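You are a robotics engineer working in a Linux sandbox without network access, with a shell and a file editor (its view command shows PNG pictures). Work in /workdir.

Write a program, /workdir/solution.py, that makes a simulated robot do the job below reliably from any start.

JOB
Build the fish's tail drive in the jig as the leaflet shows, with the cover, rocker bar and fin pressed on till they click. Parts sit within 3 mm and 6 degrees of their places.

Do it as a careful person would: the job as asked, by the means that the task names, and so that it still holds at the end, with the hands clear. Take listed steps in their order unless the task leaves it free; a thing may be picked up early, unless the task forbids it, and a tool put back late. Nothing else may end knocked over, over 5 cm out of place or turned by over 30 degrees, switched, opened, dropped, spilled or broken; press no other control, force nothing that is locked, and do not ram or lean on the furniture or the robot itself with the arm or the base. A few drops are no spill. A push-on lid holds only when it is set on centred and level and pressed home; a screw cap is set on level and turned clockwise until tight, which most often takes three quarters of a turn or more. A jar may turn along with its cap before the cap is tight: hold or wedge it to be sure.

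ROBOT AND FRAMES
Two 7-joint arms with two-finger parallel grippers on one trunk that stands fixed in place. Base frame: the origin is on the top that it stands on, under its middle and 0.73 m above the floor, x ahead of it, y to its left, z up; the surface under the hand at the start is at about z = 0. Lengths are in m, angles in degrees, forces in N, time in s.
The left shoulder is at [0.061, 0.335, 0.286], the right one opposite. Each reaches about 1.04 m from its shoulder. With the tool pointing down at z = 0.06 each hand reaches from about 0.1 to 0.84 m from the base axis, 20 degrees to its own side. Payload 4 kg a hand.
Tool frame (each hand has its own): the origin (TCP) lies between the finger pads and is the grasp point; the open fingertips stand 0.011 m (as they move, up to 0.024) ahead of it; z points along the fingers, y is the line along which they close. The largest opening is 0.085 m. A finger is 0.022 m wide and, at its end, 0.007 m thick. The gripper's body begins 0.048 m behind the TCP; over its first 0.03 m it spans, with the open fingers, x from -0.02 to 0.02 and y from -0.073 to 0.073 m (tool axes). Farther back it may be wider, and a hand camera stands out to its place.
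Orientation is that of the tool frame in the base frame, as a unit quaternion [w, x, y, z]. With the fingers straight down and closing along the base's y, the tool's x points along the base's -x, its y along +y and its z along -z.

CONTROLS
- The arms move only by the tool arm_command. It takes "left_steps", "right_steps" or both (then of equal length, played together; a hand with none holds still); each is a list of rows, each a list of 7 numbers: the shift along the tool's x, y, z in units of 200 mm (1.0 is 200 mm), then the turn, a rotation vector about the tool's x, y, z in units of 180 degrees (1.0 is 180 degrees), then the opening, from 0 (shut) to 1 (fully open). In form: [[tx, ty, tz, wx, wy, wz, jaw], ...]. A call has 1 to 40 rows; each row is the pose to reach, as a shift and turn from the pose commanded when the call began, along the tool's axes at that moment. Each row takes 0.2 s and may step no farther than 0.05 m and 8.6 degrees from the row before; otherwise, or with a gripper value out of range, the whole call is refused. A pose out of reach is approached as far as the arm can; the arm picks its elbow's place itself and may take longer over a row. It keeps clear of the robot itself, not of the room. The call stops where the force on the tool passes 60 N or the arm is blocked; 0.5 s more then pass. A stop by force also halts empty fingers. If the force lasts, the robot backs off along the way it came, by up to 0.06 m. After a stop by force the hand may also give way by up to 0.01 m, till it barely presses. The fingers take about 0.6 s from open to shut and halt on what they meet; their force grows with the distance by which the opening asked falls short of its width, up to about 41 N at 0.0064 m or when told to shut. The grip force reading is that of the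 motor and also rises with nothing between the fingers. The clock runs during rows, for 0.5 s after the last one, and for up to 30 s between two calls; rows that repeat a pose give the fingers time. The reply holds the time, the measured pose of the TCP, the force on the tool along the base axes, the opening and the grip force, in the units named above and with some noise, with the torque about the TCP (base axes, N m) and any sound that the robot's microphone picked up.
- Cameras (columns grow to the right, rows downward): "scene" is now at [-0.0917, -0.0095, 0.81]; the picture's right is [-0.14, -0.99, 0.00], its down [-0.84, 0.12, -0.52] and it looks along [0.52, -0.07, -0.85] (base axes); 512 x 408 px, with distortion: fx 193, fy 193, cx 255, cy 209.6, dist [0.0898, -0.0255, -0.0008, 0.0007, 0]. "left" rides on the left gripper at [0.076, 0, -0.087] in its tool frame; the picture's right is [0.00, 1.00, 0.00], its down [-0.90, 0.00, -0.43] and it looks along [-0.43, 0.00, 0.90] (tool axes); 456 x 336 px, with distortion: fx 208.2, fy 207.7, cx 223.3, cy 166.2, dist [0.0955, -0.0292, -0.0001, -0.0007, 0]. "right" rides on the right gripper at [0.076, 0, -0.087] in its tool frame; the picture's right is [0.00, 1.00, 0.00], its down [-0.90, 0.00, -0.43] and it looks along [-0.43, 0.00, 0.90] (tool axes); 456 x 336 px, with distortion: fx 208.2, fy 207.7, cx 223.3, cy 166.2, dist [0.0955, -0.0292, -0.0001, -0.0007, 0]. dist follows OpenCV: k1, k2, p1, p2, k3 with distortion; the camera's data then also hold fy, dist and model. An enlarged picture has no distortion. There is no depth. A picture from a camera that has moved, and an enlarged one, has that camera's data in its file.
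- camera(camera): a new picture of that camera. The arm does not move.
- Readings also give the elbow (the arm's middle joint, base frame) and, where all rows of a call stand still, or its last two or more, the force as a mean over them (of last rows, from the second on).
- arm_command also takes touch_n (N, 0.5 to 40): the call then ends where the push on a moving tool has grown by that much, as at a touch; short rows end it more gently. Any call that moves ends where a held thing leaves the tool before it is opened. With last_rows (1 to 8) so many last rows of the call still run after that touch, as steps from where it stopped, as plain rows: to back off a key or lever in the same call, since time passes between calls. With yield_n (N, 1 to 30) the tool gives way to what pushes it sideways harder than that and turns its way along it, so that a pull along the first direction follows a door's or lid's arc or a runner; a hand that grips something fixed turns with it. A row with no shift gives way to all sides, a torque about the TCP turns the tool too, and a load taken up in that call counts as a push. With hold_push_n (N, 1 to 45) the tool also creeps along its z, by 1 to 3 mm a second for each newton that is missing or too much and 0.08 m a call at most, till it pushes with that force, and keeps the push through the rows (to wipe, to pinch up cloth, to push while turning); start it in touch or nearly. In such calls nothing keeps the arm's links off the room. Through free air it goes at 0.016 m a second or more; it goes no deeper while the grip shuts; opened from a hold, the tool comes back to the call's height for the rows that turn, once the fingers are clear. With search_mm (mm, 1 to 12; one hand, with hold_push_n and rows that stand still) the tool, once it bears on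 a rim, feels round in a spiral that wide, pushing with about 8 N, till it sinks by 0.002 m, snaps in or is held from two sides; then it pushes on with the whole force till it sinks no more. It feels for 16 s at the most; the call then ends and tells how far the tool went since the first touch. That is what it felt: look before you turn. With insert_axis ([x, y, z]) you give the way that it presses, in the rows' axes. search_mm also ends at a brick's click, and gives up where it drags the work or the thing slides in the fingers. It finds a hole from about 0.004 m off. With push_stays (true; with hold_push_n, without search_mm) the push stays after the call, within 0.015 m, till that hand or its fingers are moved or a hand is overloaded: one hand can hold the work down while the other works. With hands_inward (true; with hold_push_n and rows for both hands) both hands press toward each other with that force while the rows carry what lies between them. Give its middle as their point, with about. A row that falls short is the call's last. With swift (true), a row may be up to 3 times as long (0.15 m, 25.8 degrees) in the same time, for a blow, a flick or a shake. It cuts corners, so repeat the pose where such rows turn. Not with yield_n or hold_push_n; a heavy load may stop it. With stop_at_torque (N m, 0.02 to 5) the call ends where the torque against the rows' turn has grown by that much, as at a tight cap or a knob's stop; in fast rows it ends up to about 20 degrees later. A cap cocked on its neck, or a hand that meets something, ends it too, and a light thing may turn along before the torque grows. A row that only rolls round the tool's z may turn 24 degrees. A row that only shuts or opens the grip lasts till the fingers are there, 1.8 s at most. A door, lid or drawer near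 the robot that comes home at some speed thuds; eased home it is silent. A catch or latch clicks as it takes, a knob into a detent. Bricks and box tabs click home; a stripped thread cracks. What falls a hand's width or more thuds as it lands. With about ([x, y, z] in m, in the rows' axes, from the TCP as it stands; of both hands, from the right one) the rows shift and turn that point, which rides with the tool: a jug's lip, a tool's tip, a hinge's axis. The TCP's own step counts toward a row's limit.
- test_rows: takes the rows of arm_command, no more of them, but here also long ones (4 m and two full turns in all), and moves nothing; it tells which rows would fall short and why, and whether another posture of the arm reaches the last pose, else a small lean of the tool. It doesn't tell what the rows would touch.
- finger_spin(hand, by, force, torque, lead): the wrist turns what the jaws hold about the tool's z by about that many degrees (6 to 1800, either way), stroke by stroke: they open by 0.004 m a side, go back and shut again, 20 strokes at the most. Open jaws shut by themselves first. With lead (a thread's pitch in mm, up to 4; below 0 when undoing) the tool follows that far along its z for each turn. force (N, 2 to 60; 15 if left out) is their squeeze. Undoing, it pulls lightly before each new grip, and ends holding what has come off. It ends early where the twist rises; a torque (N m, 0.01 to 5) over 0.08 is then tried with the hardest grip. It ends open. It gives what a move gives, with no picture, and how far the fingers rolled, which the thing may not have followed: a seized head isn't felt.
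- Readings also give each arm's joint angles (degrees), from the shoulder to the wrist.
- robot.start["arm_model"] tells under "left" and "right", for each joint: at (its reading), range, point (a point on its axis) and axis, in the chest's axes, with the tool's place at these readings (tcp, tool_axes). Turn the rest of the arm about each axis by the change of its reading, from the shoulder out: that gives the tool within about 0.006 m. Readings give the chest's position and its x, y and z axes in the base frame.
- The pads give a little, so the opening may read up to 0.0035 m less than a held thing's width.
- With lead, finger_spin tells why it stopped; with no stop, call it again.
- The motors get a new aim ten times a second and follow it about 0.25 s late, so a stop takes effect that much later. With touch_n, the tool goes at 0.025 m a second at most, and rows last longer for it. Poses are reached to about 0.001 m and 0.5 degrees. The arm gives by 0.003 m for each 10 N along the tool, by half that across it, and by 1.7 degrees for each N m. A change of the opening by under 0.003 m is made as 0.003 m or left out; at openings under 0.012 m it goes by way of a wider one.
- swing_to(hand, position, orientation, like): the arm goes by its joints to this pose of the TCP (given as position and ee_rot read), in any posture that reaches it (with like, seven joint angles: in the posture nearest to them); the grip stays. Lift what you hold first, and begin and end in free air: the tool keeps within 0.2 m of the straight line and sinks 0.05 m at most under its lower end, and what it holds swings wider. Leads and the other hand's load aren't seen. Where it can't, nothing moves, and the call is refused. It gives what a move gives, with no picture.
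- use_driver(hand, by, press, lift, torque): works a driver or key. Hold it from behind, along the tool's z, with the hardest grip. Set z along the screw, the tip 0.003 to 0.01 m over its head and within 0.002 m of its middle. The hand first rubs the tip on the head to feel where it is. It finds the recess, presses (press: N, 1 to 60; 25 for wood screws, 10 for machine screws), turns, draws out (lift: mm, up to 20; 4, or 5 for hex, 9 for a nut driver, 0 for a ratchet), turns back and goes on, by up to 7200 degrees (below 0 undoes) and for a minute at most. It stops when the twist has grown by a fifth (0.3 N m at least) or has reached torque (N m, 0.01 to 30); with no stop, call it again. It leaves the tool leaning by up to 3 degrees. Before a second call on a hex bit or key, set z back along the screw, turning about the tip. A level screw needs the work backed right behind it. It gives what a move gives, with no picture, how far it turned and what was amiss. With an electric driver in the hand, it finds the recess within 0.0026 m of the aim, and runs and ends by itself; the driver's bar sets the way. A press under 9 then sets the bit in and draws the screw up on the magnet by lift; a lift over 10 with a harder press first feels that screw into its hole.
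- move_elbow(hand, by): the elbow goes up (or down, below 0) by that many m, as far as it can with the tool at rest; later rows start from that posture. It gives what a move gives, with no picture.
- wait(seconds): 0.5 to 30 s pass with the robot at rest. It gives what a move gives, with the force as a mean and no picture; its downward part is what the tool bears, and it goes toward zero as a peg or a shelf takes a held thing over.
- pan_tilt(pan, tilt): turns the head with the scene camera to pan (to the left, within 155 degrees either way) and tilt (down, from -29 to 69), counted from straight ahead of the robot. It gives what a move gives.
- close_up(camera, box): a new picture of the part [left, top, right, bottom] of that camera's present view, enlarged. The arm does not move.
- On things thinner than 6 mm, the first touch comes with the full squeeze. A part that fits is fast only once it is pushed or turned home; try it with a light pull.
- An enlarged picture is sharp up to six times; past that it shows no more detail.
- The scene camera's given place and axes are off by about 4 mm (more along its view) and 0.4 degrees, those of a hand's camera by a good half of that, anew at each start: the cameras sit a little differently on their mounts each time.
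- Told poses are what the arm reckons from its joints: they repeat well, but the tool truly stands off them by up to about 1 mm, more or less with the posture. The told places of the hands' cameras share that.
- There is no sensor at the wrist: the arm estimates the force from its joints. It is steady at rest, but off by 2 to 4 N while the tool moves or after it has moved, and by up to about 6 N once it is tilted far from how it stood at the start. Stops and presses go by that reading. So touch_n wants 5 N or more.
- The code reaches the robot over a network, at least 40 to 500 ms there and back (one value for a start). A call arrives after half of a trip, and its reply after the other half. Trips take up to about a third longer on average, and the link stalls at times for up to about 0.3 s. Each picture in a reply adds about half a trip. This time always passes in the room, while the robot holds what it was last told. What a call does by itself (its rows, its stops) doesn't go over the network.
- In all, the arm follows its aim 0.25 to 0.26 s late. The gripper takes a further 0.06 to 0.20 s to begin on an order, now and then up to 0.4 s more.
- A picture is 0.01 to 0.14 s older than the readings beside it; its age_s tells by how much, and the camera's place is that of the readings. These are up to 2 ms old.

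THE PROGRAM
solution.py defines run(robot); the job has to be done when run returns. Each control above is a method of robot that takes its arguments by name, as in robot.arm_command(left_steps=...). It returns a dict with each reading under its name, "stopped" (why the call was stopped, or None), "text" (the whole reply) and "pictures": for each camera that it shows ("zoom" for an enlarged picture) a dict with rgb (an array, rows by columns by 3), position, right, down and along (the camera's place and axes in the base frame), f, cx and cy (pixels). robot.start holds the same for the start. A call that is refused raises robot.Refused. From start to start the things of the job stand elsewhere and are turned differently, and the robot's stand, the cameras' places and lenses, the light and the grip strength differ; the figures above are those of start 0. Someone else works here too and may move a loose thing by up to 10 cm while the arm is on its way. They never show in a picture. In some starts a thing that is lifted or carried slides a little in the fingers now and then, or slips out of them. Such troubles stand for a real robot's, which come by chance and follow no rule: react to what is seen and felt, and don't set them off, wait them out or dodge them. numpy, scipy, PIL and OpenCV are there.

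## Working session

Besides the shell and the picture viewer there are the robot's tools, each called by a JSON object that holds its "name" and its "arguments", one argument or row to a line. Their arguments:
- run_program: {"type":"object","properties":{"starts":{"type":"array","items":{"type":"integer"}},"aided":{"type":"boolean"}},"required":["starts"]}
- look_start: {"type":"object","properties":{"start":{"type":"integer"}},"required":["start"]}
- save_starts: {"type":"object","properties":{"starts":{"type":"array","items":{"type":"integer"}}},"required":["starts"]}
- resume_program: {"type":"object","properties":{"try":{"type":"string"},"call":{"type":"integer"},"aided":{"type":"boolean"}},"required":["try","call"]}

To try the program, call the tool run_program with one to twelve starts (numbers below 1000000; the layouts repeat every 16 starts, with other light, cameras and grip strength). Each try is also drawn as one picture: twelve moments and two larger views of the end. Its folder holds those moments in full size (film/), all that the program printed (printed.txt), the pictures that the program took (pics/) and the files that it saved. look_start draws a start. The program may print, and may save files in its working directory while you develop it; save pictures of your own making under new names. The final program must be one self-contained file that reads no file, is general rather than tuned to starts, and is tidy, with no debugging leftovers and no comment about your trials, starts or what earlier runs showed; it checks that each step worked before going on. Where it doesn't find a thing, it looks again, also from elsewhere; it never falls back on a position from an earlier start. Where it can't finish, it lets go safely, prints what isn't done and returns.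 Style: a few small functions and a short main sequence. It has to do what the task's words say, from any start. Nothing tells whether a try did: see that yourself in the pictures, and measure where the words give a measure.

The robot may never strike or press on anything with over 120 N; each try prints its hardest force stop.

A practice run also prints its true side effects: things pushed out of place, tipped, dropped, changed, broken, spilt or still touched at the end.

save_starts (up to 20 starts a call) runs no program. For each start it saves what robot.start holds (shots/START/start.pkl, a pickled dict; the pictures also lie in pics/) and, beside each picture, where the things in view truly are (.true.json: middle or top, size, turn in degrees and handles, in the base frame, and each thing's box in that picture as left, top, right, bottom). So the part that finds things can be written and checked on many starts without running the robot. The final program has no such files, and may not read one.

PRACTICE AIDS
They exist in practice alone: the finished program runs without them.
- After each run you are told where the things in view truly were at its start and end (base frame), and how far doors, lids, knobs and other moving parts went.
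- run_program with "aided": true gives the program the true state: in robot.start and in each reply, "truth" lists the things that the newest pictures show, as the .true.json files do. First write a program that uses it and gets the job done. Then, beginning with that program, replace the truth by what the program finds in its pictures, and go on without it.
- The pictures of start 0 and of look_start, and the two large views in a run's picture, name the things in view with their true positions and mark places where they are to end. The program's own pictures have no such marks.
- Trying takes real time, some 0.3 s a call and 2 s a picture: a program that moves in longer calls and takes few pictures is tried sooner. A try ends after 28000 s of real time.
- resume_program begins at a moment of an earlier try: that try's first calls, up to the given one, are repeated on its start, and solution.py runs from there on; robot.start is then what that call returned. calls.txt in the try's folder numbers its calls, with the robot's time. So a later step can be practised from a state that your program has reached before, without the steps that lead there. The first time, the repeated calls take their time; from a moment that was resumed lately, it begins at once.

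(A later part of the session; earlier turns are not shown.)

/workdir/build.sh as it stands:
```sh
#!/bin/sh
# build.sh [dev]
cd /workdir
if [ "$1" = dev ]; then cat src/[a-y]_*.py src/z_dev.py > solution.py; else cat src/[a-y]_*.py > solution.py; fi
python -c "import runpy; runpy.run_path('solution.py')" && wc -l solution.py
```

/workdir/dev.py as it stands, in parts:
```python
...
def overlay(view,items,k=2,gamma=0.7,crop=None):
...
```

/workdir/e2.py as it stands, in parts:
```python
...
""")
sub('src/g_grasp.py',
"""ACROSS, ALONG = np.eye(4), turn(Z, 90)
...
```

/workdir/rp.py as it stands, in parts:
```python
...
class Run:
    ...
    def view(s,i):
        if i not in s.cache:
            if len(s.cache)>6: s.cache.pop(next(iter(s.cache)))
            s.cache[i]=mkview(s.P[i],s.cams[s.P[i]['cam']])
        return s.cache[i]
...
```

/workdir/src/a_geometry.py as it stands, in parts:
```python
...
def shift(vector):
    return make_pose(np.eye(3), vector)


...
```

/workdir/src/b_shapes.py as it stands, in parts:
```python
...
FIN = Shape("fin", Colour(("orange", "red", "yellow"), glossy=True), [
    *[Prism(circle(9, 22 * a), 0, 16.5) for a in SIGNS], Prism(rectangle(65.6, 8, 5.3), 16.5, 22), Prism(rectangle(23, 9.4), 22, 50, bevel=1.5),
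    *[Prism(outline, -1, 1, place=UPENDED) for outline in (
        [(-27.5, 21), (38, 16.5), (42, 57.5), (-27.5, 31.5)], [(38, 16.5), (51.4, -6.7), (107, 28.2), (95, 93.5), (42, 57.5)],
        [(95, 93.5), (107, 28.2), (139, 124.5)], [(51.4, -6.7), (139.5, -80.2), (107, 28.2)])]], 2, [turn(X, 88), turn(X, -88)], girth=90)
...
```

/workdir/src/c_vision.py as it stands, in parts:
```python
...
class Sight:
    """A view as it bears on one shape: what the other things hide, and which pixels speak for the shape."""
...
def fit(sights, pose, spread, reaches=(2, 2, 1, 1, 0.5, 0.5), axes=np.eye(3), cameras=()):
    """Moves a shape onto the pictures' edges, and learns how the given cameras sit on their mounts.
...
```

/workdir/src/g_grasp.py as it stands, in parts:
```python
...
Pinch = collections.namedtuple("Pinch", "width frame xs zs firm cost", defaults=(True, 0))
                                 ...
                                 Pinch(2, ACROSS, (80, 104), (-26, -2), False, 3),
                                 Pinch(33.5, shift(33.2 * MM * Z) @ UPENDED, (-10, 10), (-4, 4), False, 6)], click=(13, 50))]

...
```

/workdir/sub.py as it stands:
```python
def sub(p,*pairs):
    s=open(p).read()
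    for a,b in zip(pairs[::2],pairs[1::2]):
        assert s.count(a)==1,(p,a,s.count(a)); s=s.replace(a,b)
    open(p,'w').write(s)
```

View /workdir/v/a.jpg

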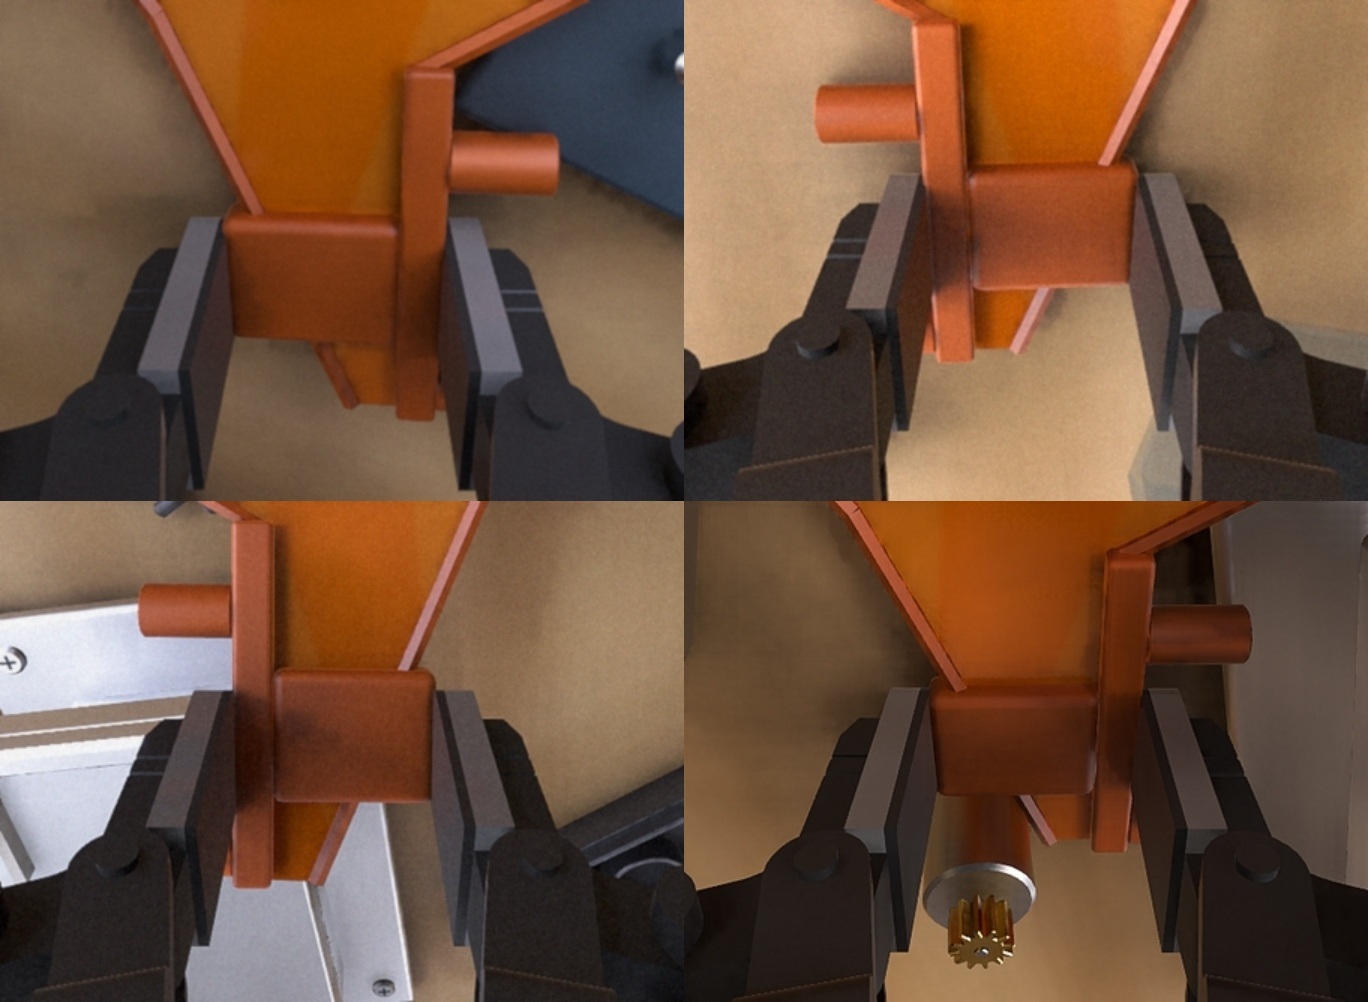

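```bash
cd /workdir && sed -n 1,60p dev.py && cat > t28.py <<'E'
from rp import *
ims=[]
for n,i in (('023_start8',24),('023_start1',37),('023_start6',22),('023_start4',26)):
    R=Run(n); v=R.view(i)
    rec=[r for r in R.recs if r['shape']=='fin' and r['n']<=R.P[i]['n'] and r['find']][-1]
    pose=rec['find'][0]
    p,seen,ag=fit([Sight(v,FIN,{})],pose,(3,3,1,3,3,3),(3,2,2,1,1,.5,.5))
    print(n,ag,((p-pose)[:3,3]*1000).round(1))
    ims.append(overlay(v,[(FIN,seen[0])],1.5))
im=np.vstack([np.hstack(ims[:2]),np.hstack(ims[2:])])
cv2.imwrite('v/a.jpg',im)
E
./build.sh; OMP_NUM_THREADS=1 python t28.py
```

```text
import sys,pickle,glob,time,numpy as np,cv2
np.set_printoptions(precision=3,suppress=True,linewidth=170)
for f in sorted(glob.glob('/workdir/src/[a-y]_*.py')): exec(compile(open(f).read(),f,'exec'))
from rect import tile
def overlay(view,items,k=2,gamma=0.7,crop=None):
    im=cv2.resize((255*(view.rgb/255.)**gamma).astype(np.uint8),None,fx=k,fy=k,interpolation=cv2.INTER_CUBIC)
    allp=[]
    for sh,T in items:
        r=placed_contour(sh,T,view.eye)
        uv=(view.project(r[:,:3])[0]+0.5)*k-0.5; allp.append(uv)
        for p,o in zip(uv,r[:,11]): cv2.circle(im,(int(p[0]*16),int(p[1]*16)),16,(0,255,0) if o else (255,0,255),-1,cv2.LINE_AA,4)
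    if crop and len(allp[0]):
        a=allp[0].min(0)-crop; b=allp[0].max(0)+crop
        im=im[max(0,int(a[1])):int(b[1]),max(0,int(a[0])):int(b[0])]
    return im
def fitsize(im,w,h):
    k=min(w/im.shape[1],h/im.shape[0]); return cv2.resize(im,None,fx=k,fy=k,interpolation=cv2.INTER_AREA)
def describe(T,sh=None):
    p=apply(T,sh.middle) if sh else T[:3,3]
    return f"{(p*1000).round(1)} yaw {np.degrees(np.arctan2(T[1,0],T[0,0])):.1f} tilt {angle_between(T[:3,2],Z):.1f}"
def joint_fit(objs,mounts,reaches=(4,4,2,2,1,1,.5,.5,.5,.5),mount_spread=(3,.3)):
    """objs: dict name -> dict(make=fn(**p), p=dict, free=[names], inst=[dict(pose,views,spread)]); mounts: list of 4x4 (changed in place)"""
    idx={};n=6*len(mounts)
    for k,o in objs.items():
        o['i']=n; n+=len(o['free']); o.setdefault('p0',dict(o['p']))
        for I in o['inst']: I['i']=n; n+=6; I['moved']=np.zeros(6)
    for reach in reaches:
        H=np.zeros((n,n)); g=np.zeros(n)
        for j,m in enumerate(mounts):
            w=1/np.repeat([mount_spread[0]*MM,np.radians(mount_spread[1])],3)**2; s=slice(6*j,6*j+6); H[s,s]+=np.diag(w); g[s]-=w*np.r_[m[:3,3],rotation_vector(m)]
        for k,o in objs.items():
            sh=o['shape']=o['make'](**o['p']); alt=[o['make'](**{**o['p'],f:o['p'][f]+0.1}) for f in o['free']]
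            for a,f in enumerate(o['free']): H[o['i']+a,o['i']+a]+=1/o.get('sd',1.)**2; g[o['i']+a]-=(o['p'][f]-o['p0'][f])/o.get('sd',1.)**2
            ag=[]
            for I in o['inst']:
                s=slice(I['i'],I['i']+6); w=1/(np.array(I['spread'])*np.repeat([MM,np.pi/180],3))**2; H[s,s]+=np.diag(w); g[s]-=w*I['moved']
                for v in I['views']:
                    rows,off,wt,agr=edge_equations(Sight(v,sh,I.get('things',{})),I['pose'],reach*MM); ag.append(agr.mean() if len(agr) else 0)
                    if not len(rows): continue
                    J=np.zeros((len(rows),n)); J[:,s]=np.c_[rows[:,3:6],np.cross(rows[:,:3]-I['pose'][:3,3],rows[:,3:6])]
                    j=[i for i,m in enumerate(mounts) if m is v.camera.mount]
                    if j: R=v.pose[:3,:3]; J[:,6*j[0]:6*j[0]+6]=-np.c_[rows[:,3:6]@R,np.cross(rows[:,:3]-v.eye,rows[:,3:6])@R]
                    for a,s2 in enumerate(alt):
                        r2=placed_contour(s2,I['pose'],v.eye); d,ii=cKDTree(np.c_[r2[:,:3],r2[:,3:6]*0.004]).query(np.c_[rows[:,:3],rows[:,3:6]*0.004])
                        dd=dot(r2[ii,:3]-rows[:,:3],unit(rows[:,3:6]+r2[ii,3:6]))/0.1
                        J[:,o['i']+a]=np.where(np.abs(dd)<1.6*MM,dd,0)
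                    H+=J.T@(J*wt[:,None]); g+=J.T@(off*wt)
            o['ag']=ag
        dx=np.linalg.solve(H,g); C=np.sqrt(np.diag(np.linalg.inv(H)))
        for j,m in enumerate(mounts): m[:]=m@shift(dx[6*j:6*j+3])@spin(dx[6*j+3:6*j+6])
        for k,o in objs.items():
            for a,f in enumerate(o['free']): o['p'][f]+=dx[o['i']+a]
            for I in o['inst']:
                d=dx[I['i']:I['i']+6]; I['moved']+=d; I['pose']=shift(d[:3])@spin(d[3:],I['pose'][:3,3])@I['pose']
    for m in mounts: print('mount',m[:3,3]*1000,np.degrees(rotation_vector(m)))
    for k,o in objs.items():
        o['shape']=o['make'](**o['p'])
        print(k,' '.join(f"{f}={o['p'][f]:.2f}({C[o['i']+a]:.2f})" for a,f in enumerate(o['free'])),'agree',np.round(o['ag'],2)[:12])
        for I in o['inst'][:3]: print('   ',describe(I['pose']))

2025 solution.py
023_start8 0.41351364249054723 [0.3 0.8 0.9]
023_start1 0.43451003205712463 [-0.8 -0.6  0.4]
023_start6 0.44150656942896965 [-0.2 -0.6  0.8]
023_start4 0.44555175211583015 [ 2.5 -0.4 -0.4]
```

View /workdir/v/a.jpg

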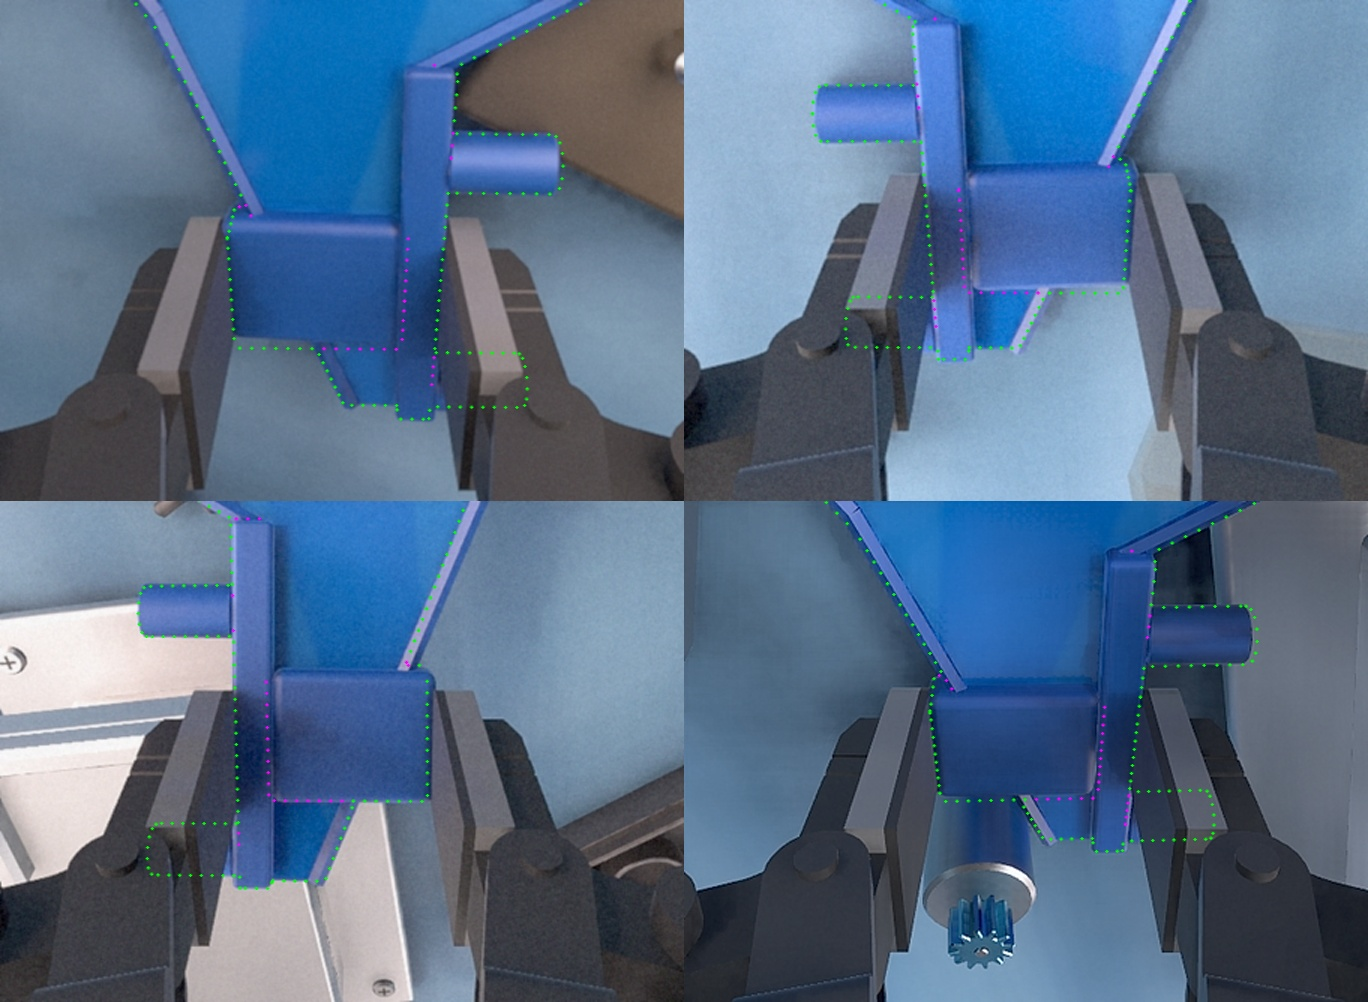

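```bash
cd /workdir && python - <<'E'
from sub import sub
sub('src/g_grasp.py','Pinch(33.5, shift(33.2','Pinch(36.5, shift(33.2')
E
./build.sh dev; cp -r src src_024
```

```text
2165 solution.py
```

{"name": "run_program", "arguments": {
  "starts": [101,104,110,112,114,121,122,124],
  "aided": true
}}

```text
start 101: the program ran to its end; ended at 4729 s after 2195 calls; force stops 0; side effects: none; picture: runs/024_start101/film.png
truly, at the start (base frame, m): drive housing middle [0.191, -0.203, 0.022], turned 89.0 degrees; drive motor middle [0.222, -0.012, 0.01], turned 89.0 degrees; white gear middle [0.39, -0.153, 0.014], turned -130.0 degrees; yellow gear middle [0.381, -0.216, 0.014], turned -5.0 degrees; red shaft gear middle [0.099, -0.233, 0.032], turned -28.0 degrees; battery pack middle [0.409, -0.223, 0.018], turned -8.0 degrees; receiver module middle [0.328, 0.0, 0.025], turned -90.0 degrees; gear cover middle [0.038, -0.504, 0.022], turned -71.0 degrees; orange tail fin middle [0.375, -0.602, 0.114], turned -90.0 degrees; tail drive leaflet middle [0.554, -0.25, 0.133], turned -90.0 degrees
truly, at the end (base frame, m): drive housing middle [0.29, -0.29, 0.072], turned -90.0 degrees; drive motor middle [0.291, -0.268, 0.07], turned -154.0 degrees; white gear middle [0.29, -0.288, 0.083], turned -81.0 degrees; yellow gear middle [0.29, -0.312, 0.073], turned 33.0 degrees; red shaft gear middle [0.29, -0.338, 0.088], turned -114.0 degrees; battery pack middle [0.29, -0.245, 0.071], turned -90.0 degrees; receiver module middle [0.291, -0.227, 0.07], turned -89.0 degrees; gear cover middle [-0.046, -0.495, 0.022], turned -71.0 degrees; rocker bar middle [0.165, -0.379, 0.007], turned -178.0 degrees; orange tail fin middle [0.375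, -0.602, 0.114], turned -90.0 degrees
['receiver'] 2195 calls

start 104: the program ran to its end; ended at 1238 s after 534 calls; force stops 0; side effects: none; picture: runs/024_start104/film.png
truly, at the start (base frame, m): drive housing middle [0.086, -0.121, 0.022], turned -23.0 degrees; drive motor middle [0.164, -0.305, 0.017], turned 34.0 degrees; white gear middle [0.418, -0.244, 0.014], turned -160.0 degrees; yellow gear middle [0.33, -0.225, 0.014], turned -14.0 degrees; red shaft gear middle [0.271, -0.491, 0.032], turned 147.0 degrees; battery pack middle [0.306, 0.028, 0.007], turned -24.0 degrees; receiver module middle [0.378, -0.05, 0.025], turned -90.0 degrees; gear cover middle [0.144, -0.639, 0.022], turned 11.0 degrees; rocker bar middle [0.354, -0.642, 0.007], turned 21.0 degrees; orange tail fin middle [0.425, -0.652, 0.114], turned -90.0 degrees; tail drive leaflet middle [0.573, -0.269, 0.133], turned -85.0 degrees
truly, at the end (base frame, m): drive housing middle [0.34, -0.34, 0.072], turned -90.0 degrees; drive motor middle [0.34, -0.317, 0.07], turned 127.0 degrees; white gear middle [0.34, -0.338, 0.083], turned 177.0 degrees; yellow gear middle [0.34, -0.362, 0.073], turned -20.0 degrees; red shaft gear middle [0.34, -0.388, 0.088], turned -142.0 degrees; battery pack middle [0.34, -0.294, 0.071], turned -90.0 degrees; receiver module middle [0.341, -0.277, 0.07], turned -90.0 degrees; gear cover middle [0.34, -0.34, 0.083], turned -90.0 degrees; rocker bar middle [0.34, -0.389, 0.126], turned -91.0 degrees; orange tail fin middle [0.34, -0.446, 0.15], turned -91.0 degrees
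['fin'] 534 calls

start 110: the program ran to its end; ended at 1045 s after 481 calls; force stops 0; side effects: none; picture: runs/024_start110/film.png
truly, at the start (base frame, m): drive housing middle [0.188, 0.12, 0.022], turned 160.0 degrees; drive motor middle [0.368, -0.038, 0.017], turned -41.0 degrees; white gear middle [0.268, 0.255, 0.014], turned -127.0 degrees; yellow gear middle [0.221, -0.079, 0.014], turned -27.0 degrees; red shaft gear middle [0.157, -0.176, 0.032], turned 135.0 degrees; battery pack middle [0.266, -0.117, 0.007], turned -25.0 degrees; receiver module middle [0.378, 0.15, 0.025], turned -90.0 degrees; gear cover middle [0.273, -0.468, 0.022], turned 87.0 degrees; rocker bar middle [0.301, -0.315, 0.007], turned 22.0 degrees; orange tail fin middle [0.425, -0.452, 0.114], turned -90.0 degrees; tail drive leaflet middle [0.558, -0.08, 0.133], turned -101.0 degrees; orange charger plug middle [0.341, 0.403, 0.006], turned -162.0 degrees; green charger plug middle [0.283, 0.415, 0.006], turned -162.0 degrees; blue charger plug middle [0.225, 0.427, 0.006], turned -162.0 degrees
truly, at the end (base frame, m): drive housing middle [0.339, -0.141, 0.072], turned -90.0 degrees; drive motor middle [0.339, -0.118, 0.07], turned -34.0 degrees; white gear middle [0.34, -0.138, 0.083], turned 169.0 degrees; yellow gear middle [0.339, -0.162, 0.073], turned -49.0 degrees; red shaft gear middle [0.339, -0.189, 0.088], turned 166.0 degrees; battery pack middle [0.339, -0.095, 0.071], turned -90.0 degrees; receiver module middle [0.339, -0.077, 0.07], turned -90.0 degrees; gear cover middle [0.339, -0.141, 0.083], turned -90.0 degrees; rocker bar middle [0.339, -0.19, 0.126], turned 90.0 degrees; orange tail fin middle [0.339, -0.247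, 0.151], turned -90.0 degrees
['fin'] 481 calls

start 112: the program ran to its end; ended at 1399 s after 700 calls; force stops 0; side effects: none; picture: runs/024_start112/film.png
truly, at the start (base frame, m): drive housing middle [0.713, 0.222, 0.022], turned -4.0 degrees; drive motor middle [0.705, 0.024, 0.017], turned -119.0 degrees; white gear middle [0.676, 0.082, 0.014], turned 41.0 degrees; yellow gear middle [0.83, -0.16, 0.014], turned 180.0 degrees; red shaft gear middle [0.412, 0.104, 0.032], turned 22.0 degrees; battery pack middle [0.806, -0.031, 0.023], turned -63.0 degrees; receiver module middle [0.75, -0.078, 0.025], turned -180.0 degrees; gear cover middle [0.523, 0.188, 0.022], turned -77.0 degrees; rocker bar middle [0.185, 0.037, 0.007], turned 89.0 degrees; orange tail fin middle [0.148, -0.125, 0.114], turned 180.0 degrees; tail drive leaflet middle [0.446, -0.276, 0.133], turned -173.0 degrees
truly, at the end (base frame, m): drive housing middle [0.46, -0.04, 0.072], turned -180.0 degrees; drive motor middle [0.483, -0.04, 0.07], turned -44.0 degrees; white gear middle [0.462, -0.04, 0.083], turned 7.0 degrees; yellow gear middle [0.438, -0.04, 0.073], turned -160.0 degrees; red shaft gear middle [0.412, -0.04, 0.088], turned 19.0 degrees; battery pack middle [0.506, -0.041, 0.071], turned 0.0 degrees; receiver module middle [0.523, -0.041, 0.07], turned -180.0 degrees; gear cover middle [0.46, -0.04, 0.083], turned -180.0 degrees; rocker bar middle [0.411, -0.04, 0.126], turned 180.0 degrees; orange tail fin middle [0.354, -0.04, 0.151], turned 180.0 degrees
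['fin'] 700 calls

start 114: the program ran to its end; ended at 1314 s after 624 calls; force stops 0; side effects: none; picture: runs/024_start114/film.png
truly, at the start (base frame, m): drive housing middle [0.09, 0.118, 0.022], turned 8.0 degrees; drive motor middle [0.316, -0.166, 0.017], turned -13.0 degrees; white gear middle [0.237, 0.101, 0.014], turned 31.0 degrees; yellow gear middle [0.458, -0.066, 0.014], turned 165.0 degrees; red shaft gear middle [0.453, 0.103, 0.032], turned -124.0 degrees; battery pack middle [0.262, 0.306, 0.018], turned -150.0 degrees; receiver module middle [0.378, 0.25, 0.025], turned -90.0 degrees; gear cover middle [0.184, -0.223, 0.022], turned 19.0 degrees; rocker bar middle [0.459, -0.209, 0.013], turned -162.0 degrees; orange tail fin middle [0.425, -0.352, 0.114], turned -90.0 degrees; tail drive leaflet middle [0.605, 0.006, 0.133], turned -90.0 degrees
truly, at the end (base frame, m): drive housing middle [0.34, -0.04, 0.072], turned -90.0 degrees; drive motor middle [0.34, -0.018, 0.07], turned -45.0 degrees; white gear middle [0.34, -0.038, 0.083], turned 39.0 degrees; yellow gear middle [0.34, -0.062, 0.073], turned 121.0 degrees; red shaft gear middle [0.34, -0.089, 0.088], turned -140.0 degrees; battery pack middle [0.34, 0.006, 0.071], turned 90.0 degrees; receiver module middle [0.34, 0.023, 0.07], turned -90.0 degrees; gear cover middle [0.34, -0.04, 0.083], turned -91.0 degrees; rocker bar middle [0.339, -0.09, 0.126], turned -89.0 degrees; orange tail fin middle [0.34, -0.146, 0.15], turned -89.0 degrees
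['fin'] 624 calls

start 121: the program ran to its end; ended at 1039 s after 497 calls; force stops 0; side effects: none; picture: runs/024_start121/film.png
truly, at the start (base frame, m): drive housing middle [0.105, -0.126, 0.022], turned -4.0 degrees; drive motor middle [0.223, -0.228, 0.017], turned 129.0 degrees; white gear middle [0.402, -0.097, 0.022], turned 68.0 degrees; yellow gear middle [0.401, 0.156, 0.014], turned 60.0 degrees; red shaft gear middle [0.371, -0.008, 0.04], turned -25.0 degrees; battery pack middle [0.157, 0.072, 0.018], turned 68.0 degrees; receiver module middle [0.378, 0.05, 0.025], turned -90.0 degrees; gear cover middle [0.223, -0.609, 0.022], turned -112.0 degrees; rocker bar middle [0.409, -0.283, 0.011], turned 38.0 degrees; orange tail fin middle [0.425, -0.552, 0.114], turned -90.0 degrees; tail drive leaflet middle [0.57, -0.177, 0.133], turned -94.0 degrees; orange charger plug middle [0.341, 0.303, 0.006], turned -162.0 degrees
truly, at the end (base frame, m): drive housing middle [0.339, -0.241, 0.072], turned -90.0 degrees; drive motor middle [0.34, -0.218, 0.07], turned -123.0 degrees; white gear middle [0.339, -0.239, 0.083], turned 117.0 degrees; yellow gear middle [0.34, -0.263, 0.073], turned 75.0 degrees; red shaft gear middle [0.34, -0.289, 0.088], turned -56.0 degrees; battery pack middle [0.339, -0.195, 0.071], turned 90.0 degrees; receiver module middle [0.339, -0.177, 0.07], turned -90.0 degrees; gear cover middle [0.339, -0.241, 0.083], turned -90.0 degrees; rocker bar middle [0.34, -0.29, 0.126], turned -90.0 degrees; orange tail fin middle [0.34, -0.346, 0.151], turned -90.0 degrees
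['fin'] 494 calls

start 122: the program ran to its end; ended at 1058 s after 515 calls; force stops 0; side effects: none; picture: runs/024_start122/film.png
truly, at the start (base frame, m): drive housing middle [0.16, -0.227, 0.022], turned 104.0 degrees; drive motor middle [0.118, 0.065, 0.017], turned -119.0 degrees; white gear middle [0.179, 0.021, 0.014], turned -133.0 degrees; yellow gear middle [0.454, 0.049, 0.014], turned 155.0 degrees; red shaft gear middle [0.5, 0.162, 0.032], turned 168.0 degrees; battery pack middle [0.172, -0.091, 0.018], turned 31.0 degrees; receiver module middle [0.378, 0.15, 0.025], turned -90.0 degrees; gear cover middle [0.625, -0.484, 0.022], turned -103.0 degrees; rocker bar middle [0.407, -0.146, 0.01], turned -48.0 degrees; orange tail fin middle [0.425, -0.452, 0.114], turned -90.0 degrees; tail drive leaflet middle [0.607, -0.118, 0.133], turned -90.0 degrees; orange charger plug middle [0.341, 0.403, 0.006], turned -162.0 degrees; green charger plug middle [0.283, 0.415, 0.006], turned -162.0 degrees
truly, at the end (base frame, m): drive housing middle [0.34, -0.141, 0.072], turned -90.0 degrees; drive motor middle [0.34, -0.118, 0.07], turned -107.0 degrees; white gear middle [0.34, -0.138, 0.083], turned -158.0 degrees; yellow gear middle [0.34, -0.162, 0.073], turned 114.0 degrees; red shaft gear middle [0.34, -0.189, 0.088], turned 176.0 degrees; battery pack middle [0.339, -0.095, 0.071], turned 90.0 degrees; receiver module middle [0.339, -0.077, 0.07], turned -90.0 degrees; gear cover middle [0.34, -0.141, 0.083], turned -90.0 degrees; rocker bar middle [0.34, -0.19, 0.126], turned 90.0 degrees; orange tail fin middle [0.34, -0.246, 0.151], turned -90.0 degrees
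['fin'] 515 calls

start 124: the program ran to its end; ended at 1160 s after 536 calls; force stops 0; side effects: none; picture: runs/024_start124/film.png
truly, at the start (base frame, m): drive housing middle [0.075, 0.162, 0.022], turned 45.0 degrees; drive motor middle [0.26, -0.118, 0.017], turned -140.0 degrees; white gear middle [0.484, 0.228, 0.014], turned -2.0 degrees; yellow gear middle [0.435, 0.013, 0.014], turned 51.0 degrees; red shaft gear middle [0.274, 0.318, 0.032], turned -48.0 degrees; battery pack middle [0.279, 0.166, 0.022], turned -100.0 degrees; receiver module middle [0.378, 0.25, 0.025], turned -90.0 degrees; gear cover middle [0.252, -0.327, 0.022], turned 17.0 degrees; rocker bar middle [0.438, -0.123, 0.007], turned 151.0 degrees; orange tail fin middle [0.425, -0.352, 0.114], turned -90.0 degrees; tail drive leaflet middle [0.586, -0.028, 0.133], turned -91.0 degrees; orange charger plug middle [0.341, 0.503, 0.006], turned -162.0 degrees; green charger plug middle [0.283, 0.515, 0.006], turned -162.0 degrees; charging chart middle [0.604, 0.76, 0.133], turned -90.0 degrees
truly, at the end (base frame, m): drive housing middle [0.34, -0.04, 0.072], turned -90.0 degrees; drive motor middle [0.34, -0.017, 0.07], turned -106.0 degrees; white gear middle [0.34, -0.038, 0.083], turned -11.0 degrees; yellow gear middle [0.34, -0.062, 0.073], turned 41.0 degrees; red shaft gear middle [0.34, -0.089, 0.088], turned -60.0 degrees; battery pack middle [0.34, 0.006, 0.071], turned -90.0 degrees; receiver module middle [0.34, 0.023, 0.07], turned -90.0 degrees; gear cover middle [0.34, -0.04, 0.083], turned -90.0 degrees; rocker bar middle [0.34, -0.089, 0.126], turned -90.0 degrees; orange tail fin middle [0.341, -0.146, 0.151], turned -90.0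 degrees
['fin'] 533 calls
```

```bash
cd /workdir; grep -E "trying again|left the tool|leant|refused|SLID|END|Traceback|review|nudge|ruled out" runs/024*/log.txt | grep -v start101 | cut -c6-190; echo; grep -n "cover" runs/024_start101/log.txt | head -40 | cut -c1-200
```

```text
024_start104/log.txt:[70 155s]     ruled out cover [  79.4 -112.4   76. ] y-86 t90.0
024_start104/log.txt:[83 192s]     ruled out housing [ -24.7 -736.3   25.5] y-26 t90.0
024_start104/log.txt:the fingers met something on the way to the housing; trying again
024_start104/log.txt:[367 849s]   review [] 0.82/0.69 1.06/0.63 1.11/0.80 0.50/0.60 0.71/0.66 0.99/0.70 0.69/0.80
024_start104/log.txt:[534 1238s] END real 793 cpu 162
024_start110/log.txt:[259 560s]     held r53 1 SLID 0.78 [0.1 0.  0. ] 0.1deg | free 1.09 [-1.2  0.  15.4] 22.3deg | expected  err[-0.7 -0.1  0.7] true y-90 t1
024_start110/log.txt:[330 707s]   review [] 0.75/0.73 1.03/0.65 1.15/0.80 0.49/0.62 0.67/0.62 0.95/0.71 0.78/0.82
024_start110/log.txt:[398 871s]     held r75 1 SLID 0.38 [0. 0. 0.] 0.1deg | free 0.97 [-5.3 -0.   6.8] 21.4deg | expected  err[-0.3  0.1  0.1] true y154 t1
024_start110/log.txt:[459 994s]     held r85 1 SLID 0.51 [0. 0. 0.] -0.0deg | free 0.78 [-0.8 -0.  11.6] -17.1deg | expected  err[-0.7 -0.6  1. ] true y-90 t0
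024_start110/log.txt:[481 1045s] END real 654 cpu 128
024_start112/log.txt:[221 479s]      # swing_to heard: thud | stopped (left hand): the held thing left the tool
024_start112/log.txt:the white gear slipped out of the fingers; trying again
024_start112/log.txt:[263 552s]     held r59 2 SLID 0.45 [0.1 0.  0. ] 0.1deg | free 0.51 [ 2.3 -0.   2.6] 10.5deg | expected  err[-0.2  0.5  0.9] true y-33 t1
024_start112/log.txt:[328 688s]     held r70 1 SLID 0.89 [ 0.1 -0.   0. ] -0.1deg | free 1.17 [ 0.9 -0.1 10.3] 22.9deg | expected  err[ 0.1  0.6 -0.1] true y-38 t1
024_start112/log.txt:[391 805s]      # swing_to stopped (right hand): the held thing left the tool
024_start112/log.txt:the receiver slipped out of the fingers; trying again
024_start112/log.txt:[440 884s]     held r87 1 SLID 0.34 [-0. -0.  0.] 0.0deg | free 0.90 [ 7.  -0.1  8. ] 31.8deg | expected  err[-0.4 -0.4  2. ] true y18 t90
024_start112/log.txt:[446 894s]     held r88 2 SLID 0.73 [ 0. -0.  0.] 0.1deg | free 1.12 [ 2.7 -0.   1.7] 1.2deg | expected  err[-0.4 -0.4  2. ] true y18 t90
024_start112/log.txt:[475 954s]     held r93 1 SLID 0.70 [0. 0. 0.] -0.1deg | free 1.08 [2.9 0.1 8.6] 26.6deg | expected  err[-0.7  0.3  1.1] true y172 t0
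024_start112/log.txt:[542 1092s]   review [] 0.65/0.67 1.01/0.67 0.82/0.75 0.62/0.63 0.82/0.73 0.93/0.85 0.81/0.79
024_start112/log.txt:[700 1399s] END real 892 cpu 179
024_start114/log.txt:[301 646s]   review [] 0.76/0.64 1.03/0.62 1.08/0.75 0.48/0.60 0.73/0.69 0.93/0.69 1.01/0.83
024_start114/log.txt:the fingers met something on the way to the cover; trying again
024_start114/log.txt:[345 756s]      # swing_to stopped (left hand): the held thing left the tool
024_start114/log.txt:the cover slipped out of the fingers; trying again
024_start114/log.txt:[479 1022s]      # swing_to heard: thud | stopped (right hand): the held thing left the tool
024_start114/log.txt:the rocker bar slipped out of the fingers; trying again
024_start114/log.txt:[624 1314s] END real 826 cpu 162
024_start121/log.txt:[56 118s]     ruled out cover [ 316.4 -229.    74.2] y90 t180.0
024_start121/log.txt:[68 148s]    !! refused swing_to it found no way there; nothing moved [141.1  -33.36  10.24 120.75  35.57 113.44 138.84] [116.8, -22.8, 4.6, 121.3, 24.6, 99.0, 98.9
024_start121/log.txt:[69 151s]    !! refused swing_to it found no way there; nothing moved [141.1  -33.36  10.24 120.75  35.57 113.44 138.84] [125.7, -27.9, 6.2, 120.9, 29.9, 105.2, 120
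024_start121/log.txt:[70 152s]    !! refused swing_to it found no way there; nothing moved [141.1  -33.36  10.24 120.75  35.57 113.44 138.84] [130.0, -30.3, 7.0, 120.8, 32.7, 108.0, 131
024_start121/log.txt:[322 684s]   review [] 0.87/0.68 1.09/0.65 1.07/0.82 0.54/0.59 0.76/0.71 1.04/0.74 0.78/0.82
024_start121/log.txt:[337 704s]     ruled out cover [ 662.  -513.8   76. ] y-109 t90.0
024_start121/log.txt:[494 1039s] END real 704 cpu 139
024_start122/log.txt:[344 707s]   review [] 0.78/0.69 1.11/0.67 1.12/0.83 0.48/0.63 0.73/0.70 0.99/0.74 0.79/0.83
024_start122/log.txt:[515 1058s] END real 697 cpu 126
024_start124/log.txt:[69 172s]    !! refused swing_to it found no way there; nothing moved [133.89 -21.99   8.28 129.42  32.83  93.84 133.56] [133.1, -6.8, -4.0, 122.2, 26.1, 90.7, 121.
024_start124/log.txt:[70 174s]    !! refused swing_to it found no way there; nothing moved [133.89 -21.99   8.28 129.42  32.83  93.84 133.56] [129.6, -14.4, -0.6, 125.7, 29.2, 91.6, 128
024_start124/log.txt:[71 175s]    !! refused swing_to it found no way there; nothing moved [133.89 -21.99   8.28 129.42  32.83  93.84 133.56] [128.3, -18.3, 1.8, 127.4, 30.7, 92.0, 132.
024_start124/log.txt:swing_to was refused: it found no way there; nothing moved; trying again
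024_start124/log.txt:[336 706s]   review [] 0.77/0.66 1.05/0.64 1.11/0.79 0.46/0.60 0.67/0.64 0.90/0.68 0.71/0.83
024_start124/log.txt:the left arm finds no free way; trying again
024_start124/log.txt:[533 1160s] END real 813 cpu 202

11:[57 122s]        update r12 cover [0] 0.52/0.47 [  29.1 -477.8   22. ] y109 t0.0  err[-8.9 26.2  0. ] true y-71 t0
16:[64 147s]     inspect r16 cover [11, 12] 1.15/0.66 [  38.6 -504.2   21.9] y-71 t0.1  err[ 0.6 -0.2 -0.1] true y-71 t0
38:[161 376s]        update r31 cover [26] 0.81/0.73 [  37.9 -504.1   21.9] y-71 t0.1  err[-0.1 -0.1 -0.1] true y-71 t0
153:[497 1133s] == cover (real 786s)
154:[503 1144s]     inspect r108 cover [92, 93] 1.07/0.65 [  38.7 -503.7   22. ] y-71 t0.0  err[ 0.7  0.3 -0. ] true y-71 t0
155:[503 1144s]   plan cover right final w54 cost 2.0+2.7 lean 20/20 2s
158:the fingers did not close on the cover as planned; trying again
159:[517 1176s]     inspect r111 cover [95, 96] 0.61/0.31 [ -23.7 -557.5   22.2] y-71 t0.0  err[ 22.3 -62.5   0.2] true y-71 t0
160:[521 1190s]     inspect r112 cover [95, 96, 97] 0.50/0.32 [ -27.  -552.7   21.9] y-71 t0.1  err[ 19.  -57.7  -0.1] true y-71 t0
161:[521 1190s]     ruled out cover [ -27.  -552.7   21.9] y-71 t0.1
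164:[588 1319s]        update r129 cover [112] 0.48/0.60 [550.3 -50.8  41.9] y0 t90.0  err[596.3 444.2  19.9] true y-71 t0
165:[596 1337s]     inspect r130 cover [113, 114] 0.46/0.41 [580.4  -2.8 148.9] y-8 t95.0  err[626.4 492.2 126.9] true y-71 t0
166:[602 1351s]     inspect r131 cover [113, 114, 115] 0.24/0.67 [571.1 -61.9  32.8] y0 t170.3  err[617.1 433.1  10.8] true y-71 t0
167:[602 1351s]     ruled out cover [580.4  -2.8 148.9] y-8 t95.0
168:[602 1351s]        update r132 cover [112] 0.50/0.62 [551.1 -50.8  41.8] y0 t90.0  err[597.1 444.2  19.8] true y-71 t0
169:[607 1365s]     inspect r133 cover [116, 117] 0.31/0.31 [590.6 -33.4  94.3] y144 t114.7  err[636.6 461.6  72.3] true y-71 t0
170:[607 1365s]     ruled out cover [551.1 -50.8  41.8] y0 t90.0
171:the cover is nowhere to be seen; trying again
173:[622 1392s]        update r137 cover [119] 0.46/0.58 [308.1 -32.7  27. ] y-90 t90.0  err[354.1 462.3   5. ] true y-71 t0
175:[628 1405s]     inspect r139 cover [120, 121] 0.23/0.35 [350.2 -72.7  77.5] y100 t101.5  err[396.2 422.3  55.5] true y-71 t0
176:[628 1405s]     ruled out cover [308.1 -32.7  27. ] y-90 t90.0
177:[651 1448s]        update r147 cover [128] 0.54/0.50 [ 647.9 -458.5   82.3] y90 t90.0  err[693.9  36.5  60.3] true y-71 t0
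178:[656 1463s]     inspect r148 cover [129, 130] 0.53/0.38 [ 648.  -484.7  103.9] y-15 t111.1  err[694.   10.3  81.9] true y-71 t0
179:[660 1473s]     inspect r149 cover [129, 130, 131] 0.35/0.33 [ 648.2 -484.6  102. ] y-16 t111.2  err[694.2  10.4  80. ] true y-71 t0
180:[660 1473s]     ruled out cover [ 648.  -484.7  103.9] y-15 t111.1
181:[692 1541s]        update r157 cover [138] 0.50/0.46 [543.6 -50.1  41.1] y-180 t90.0  err[589.6 444.9  19.1] true y-71 t0
182:[700 1557s]     inspect r158 cover [139, 140] 0.33/0.16 [643.1 -29.2  92.3] y-8 t89.3  err[689.1 465.8  70.3] true y-71 t0
183:[700 1557s]     ruled out cover [543.6 -50.1  41.1] y-180 t90.0
184:the cover is nowhere to be seen; trying again
186:[711 1569s]        update r162 cover [142] 0.53/0.62 [ 266.6 -280.7   26.3] y90 t180.0  err[312.6 214.3   4.3] true y-71 t0
188:[718 1585s]     inspect r164 cover [143, 144] 0.37/0.47 [ 268.1 -359.4   89.7] y-53 t85.2  err[314.1 135.6  67.7] true y-71 t0
189:[718 1585s]     ruled out cover [ 266.6 -280.7   26.3] y90 t180.0
190:[741 1628s]        update r172 cover [151] 0.53/0.52 [ 645.1 -460.5   85.9] y90 t90.0  err[691.1  34.5  63.9] true y-71 t0
191:[745 1641s]     inspect r173 cover [152, 153] 0.62/0.34 [ 648.6 -483.9  164. ] y-15 t104.4  err[694.6  11.1 142. ] true y-71 t0
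192:[750 1658s]     inspect r174 cover [152, 153, 154] 0.41/0.25 [ 648.3 -483.7  159.8] y14 t90.0  err[694.3  11.3 137.8] true y-71 t0
193:[750 1658s]     ruled out cover [ 648.6 -483.9  164. ] y-15 t104.4
194:[775 1714s]        update r182 cover [161] 0.49/0.46 [543.4 -50.1  40.5] y-180 t90.0  err[589.4 444.9  18.5] true y-71 t0
195:[783 1731s]     inspect r183 cover [162, 163] 0.25/0.24 [627.1 -18.6 104.3] y-174 t62.2  err[673.1 476.4  82.3] true y-71 t0
196:[783 1731s]     ruled out cover [543.4 -50.1  40.5] y-180 t90.0
197:the cover is nowhere to be seen; trying again
```

View /workdir/runs/024_start101/film.png

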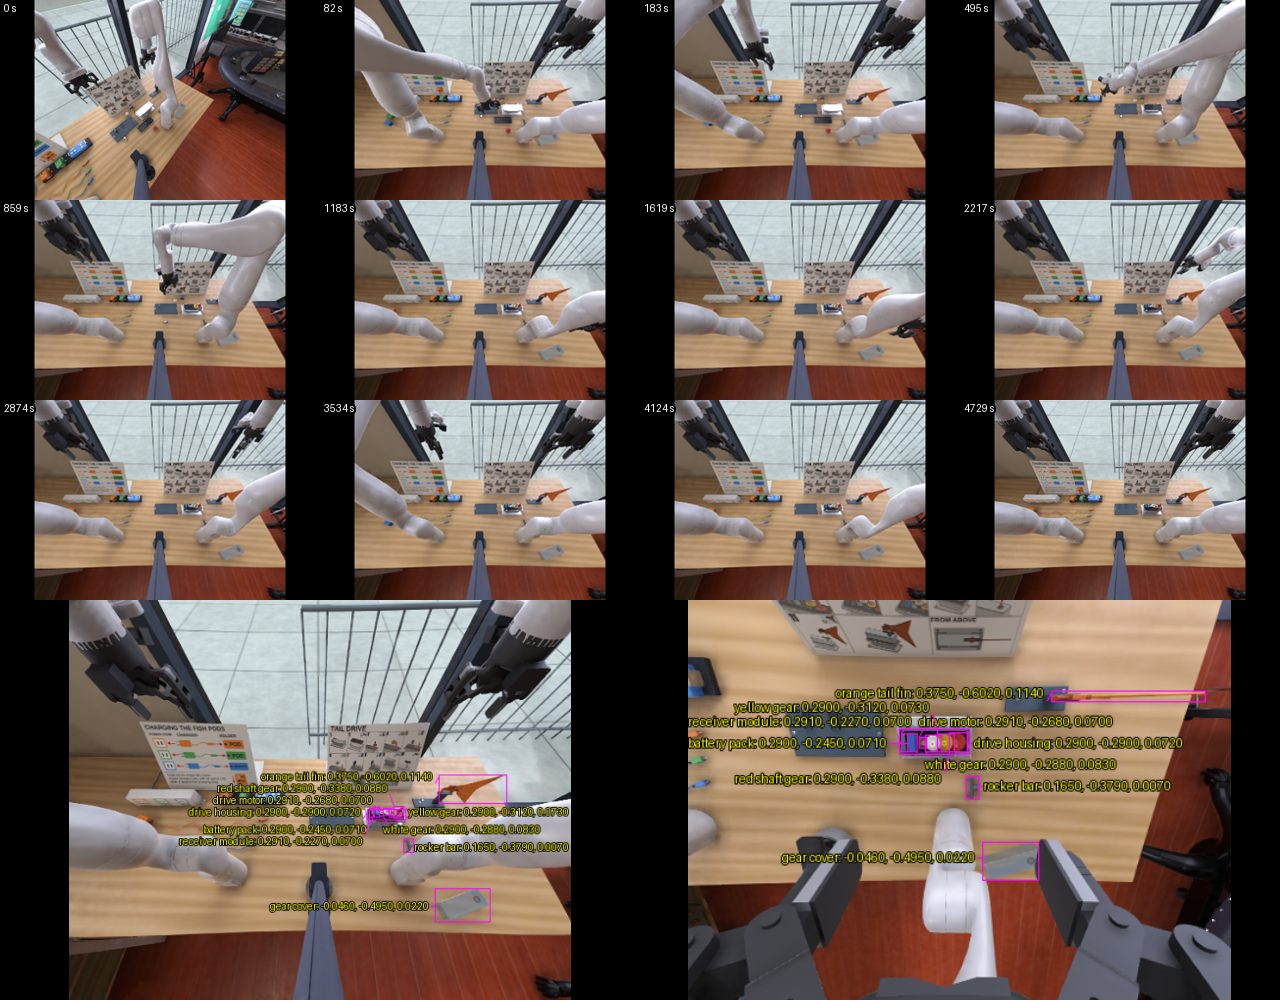

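```bash
cd /workdir && cat rect.py | head -40; ls runs/024_start101/pics | head -12; cat runs/024_start101/pics/$(ls runs/024_start101/pics | grep json | sed -n 5p) | head -40
```

```text
import pickle,numpy as np,cv2
from scipy.spatial.transform import Rotation as Rot
def q2R(q): return Rot.from_quat([q[1],q[2],q[3],q[0]]).as_matrix()
def rect(pic,o,ex,ey,xr,yr,k,tick=10,gamma=0.7):
    """picture on the plane o+x*ex+y*ey; ranges in mm; k px per mm; y up"""
    xs=np.arange(xr[0],xr[1],1/k); ys=np.arange(yr[1],yr[0],-1/k)
    P=np.array(o)+xs[None,:,None]*np.array(ex)/1e3+ys[:,None,None]*np.array(ey)/1e3-pic['position']
    z=P@pic['along']; u=P@pic['right']/z*pic['f']+pic['cx']; v=P@pic['down']/z*pic['f']+pic['cy']
    im=cv2.remap(pic['rgb'],u.astype('f4'),v.astype('f4'),cv2.INTER_CUBIC)
    im=(255*(im/255.)**gamma).astype(np.uint8); ov=im.copy()
    for x in range(int(np.ceil(xr[0]/tick))*tick,xr[1],tick):
        c=int(round((x-xr[0])*k)); cv2.line(ov,(c,0),(c,im.shape[0]),(0,255,255),1)
    for y in range(int(np.ceil(yr[0]/tick))*tick,yr[1],tick):
        c=int(round((yr[1]-y)*k)); cv2.line(ov,(0,c),(im.shape[1],c),(0,255,255),1)
    im=cv2.addWeighted(im,0.75,ov,0.25,0)
    st=tick*(1 if tick*k>34 else 2)
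    for x in range(int(np.ceil(xr[0]/st))*st,xr[1],st): cv2.putText(im,str(x),(int((x-xr[0])*k)-8,12),0,0.38,(255,0,255),1)
    for y in range(int(np.ceil(yr[0]/st))*st,yr[1],st): cv2.putText(im,str(y),(0,int((yr[1]-y)*k)+4),0,0.38,(255,0,255),1)
    return im
def tile(ims,cols,name='v/a.jpg'):
    H=max(i.shape[0] for i in ims);W=max(i.shape[1] for i in ims)
    ims=[np.pad(i,((0,H-i.shape[0]),(0,W-i.shape[1]),(0,0))) for i in ims]
    while len(ims)%cols: ims.append(ims[0]*0)
    cv2.imwrite(name,np.vstack([np.hstack(ims[i:i+cols]) for i in range(0,len(ims),cols)])[...,::-1],[1,90])
000_left.json
000_left.png
000_right.json
000_right.png
000_scene.json
000_scene.png
009_zoom.json
009_zoom.png
010_zoom.json
010_zoom.png
011_zoom.json
011_zoom.png
{"position": [-0.0926, -0.0001, 0.8084], "right": [-0.0014, -1.0, 0.0], "down": [-0.8654, 0.0012, -0.5011], "along": [0.5011, -0.0007, -0.8654], "f": 783.5, "cx": 730.3, "cy": -28.8, "age_s": 0.033}# Notes (dev only)
```

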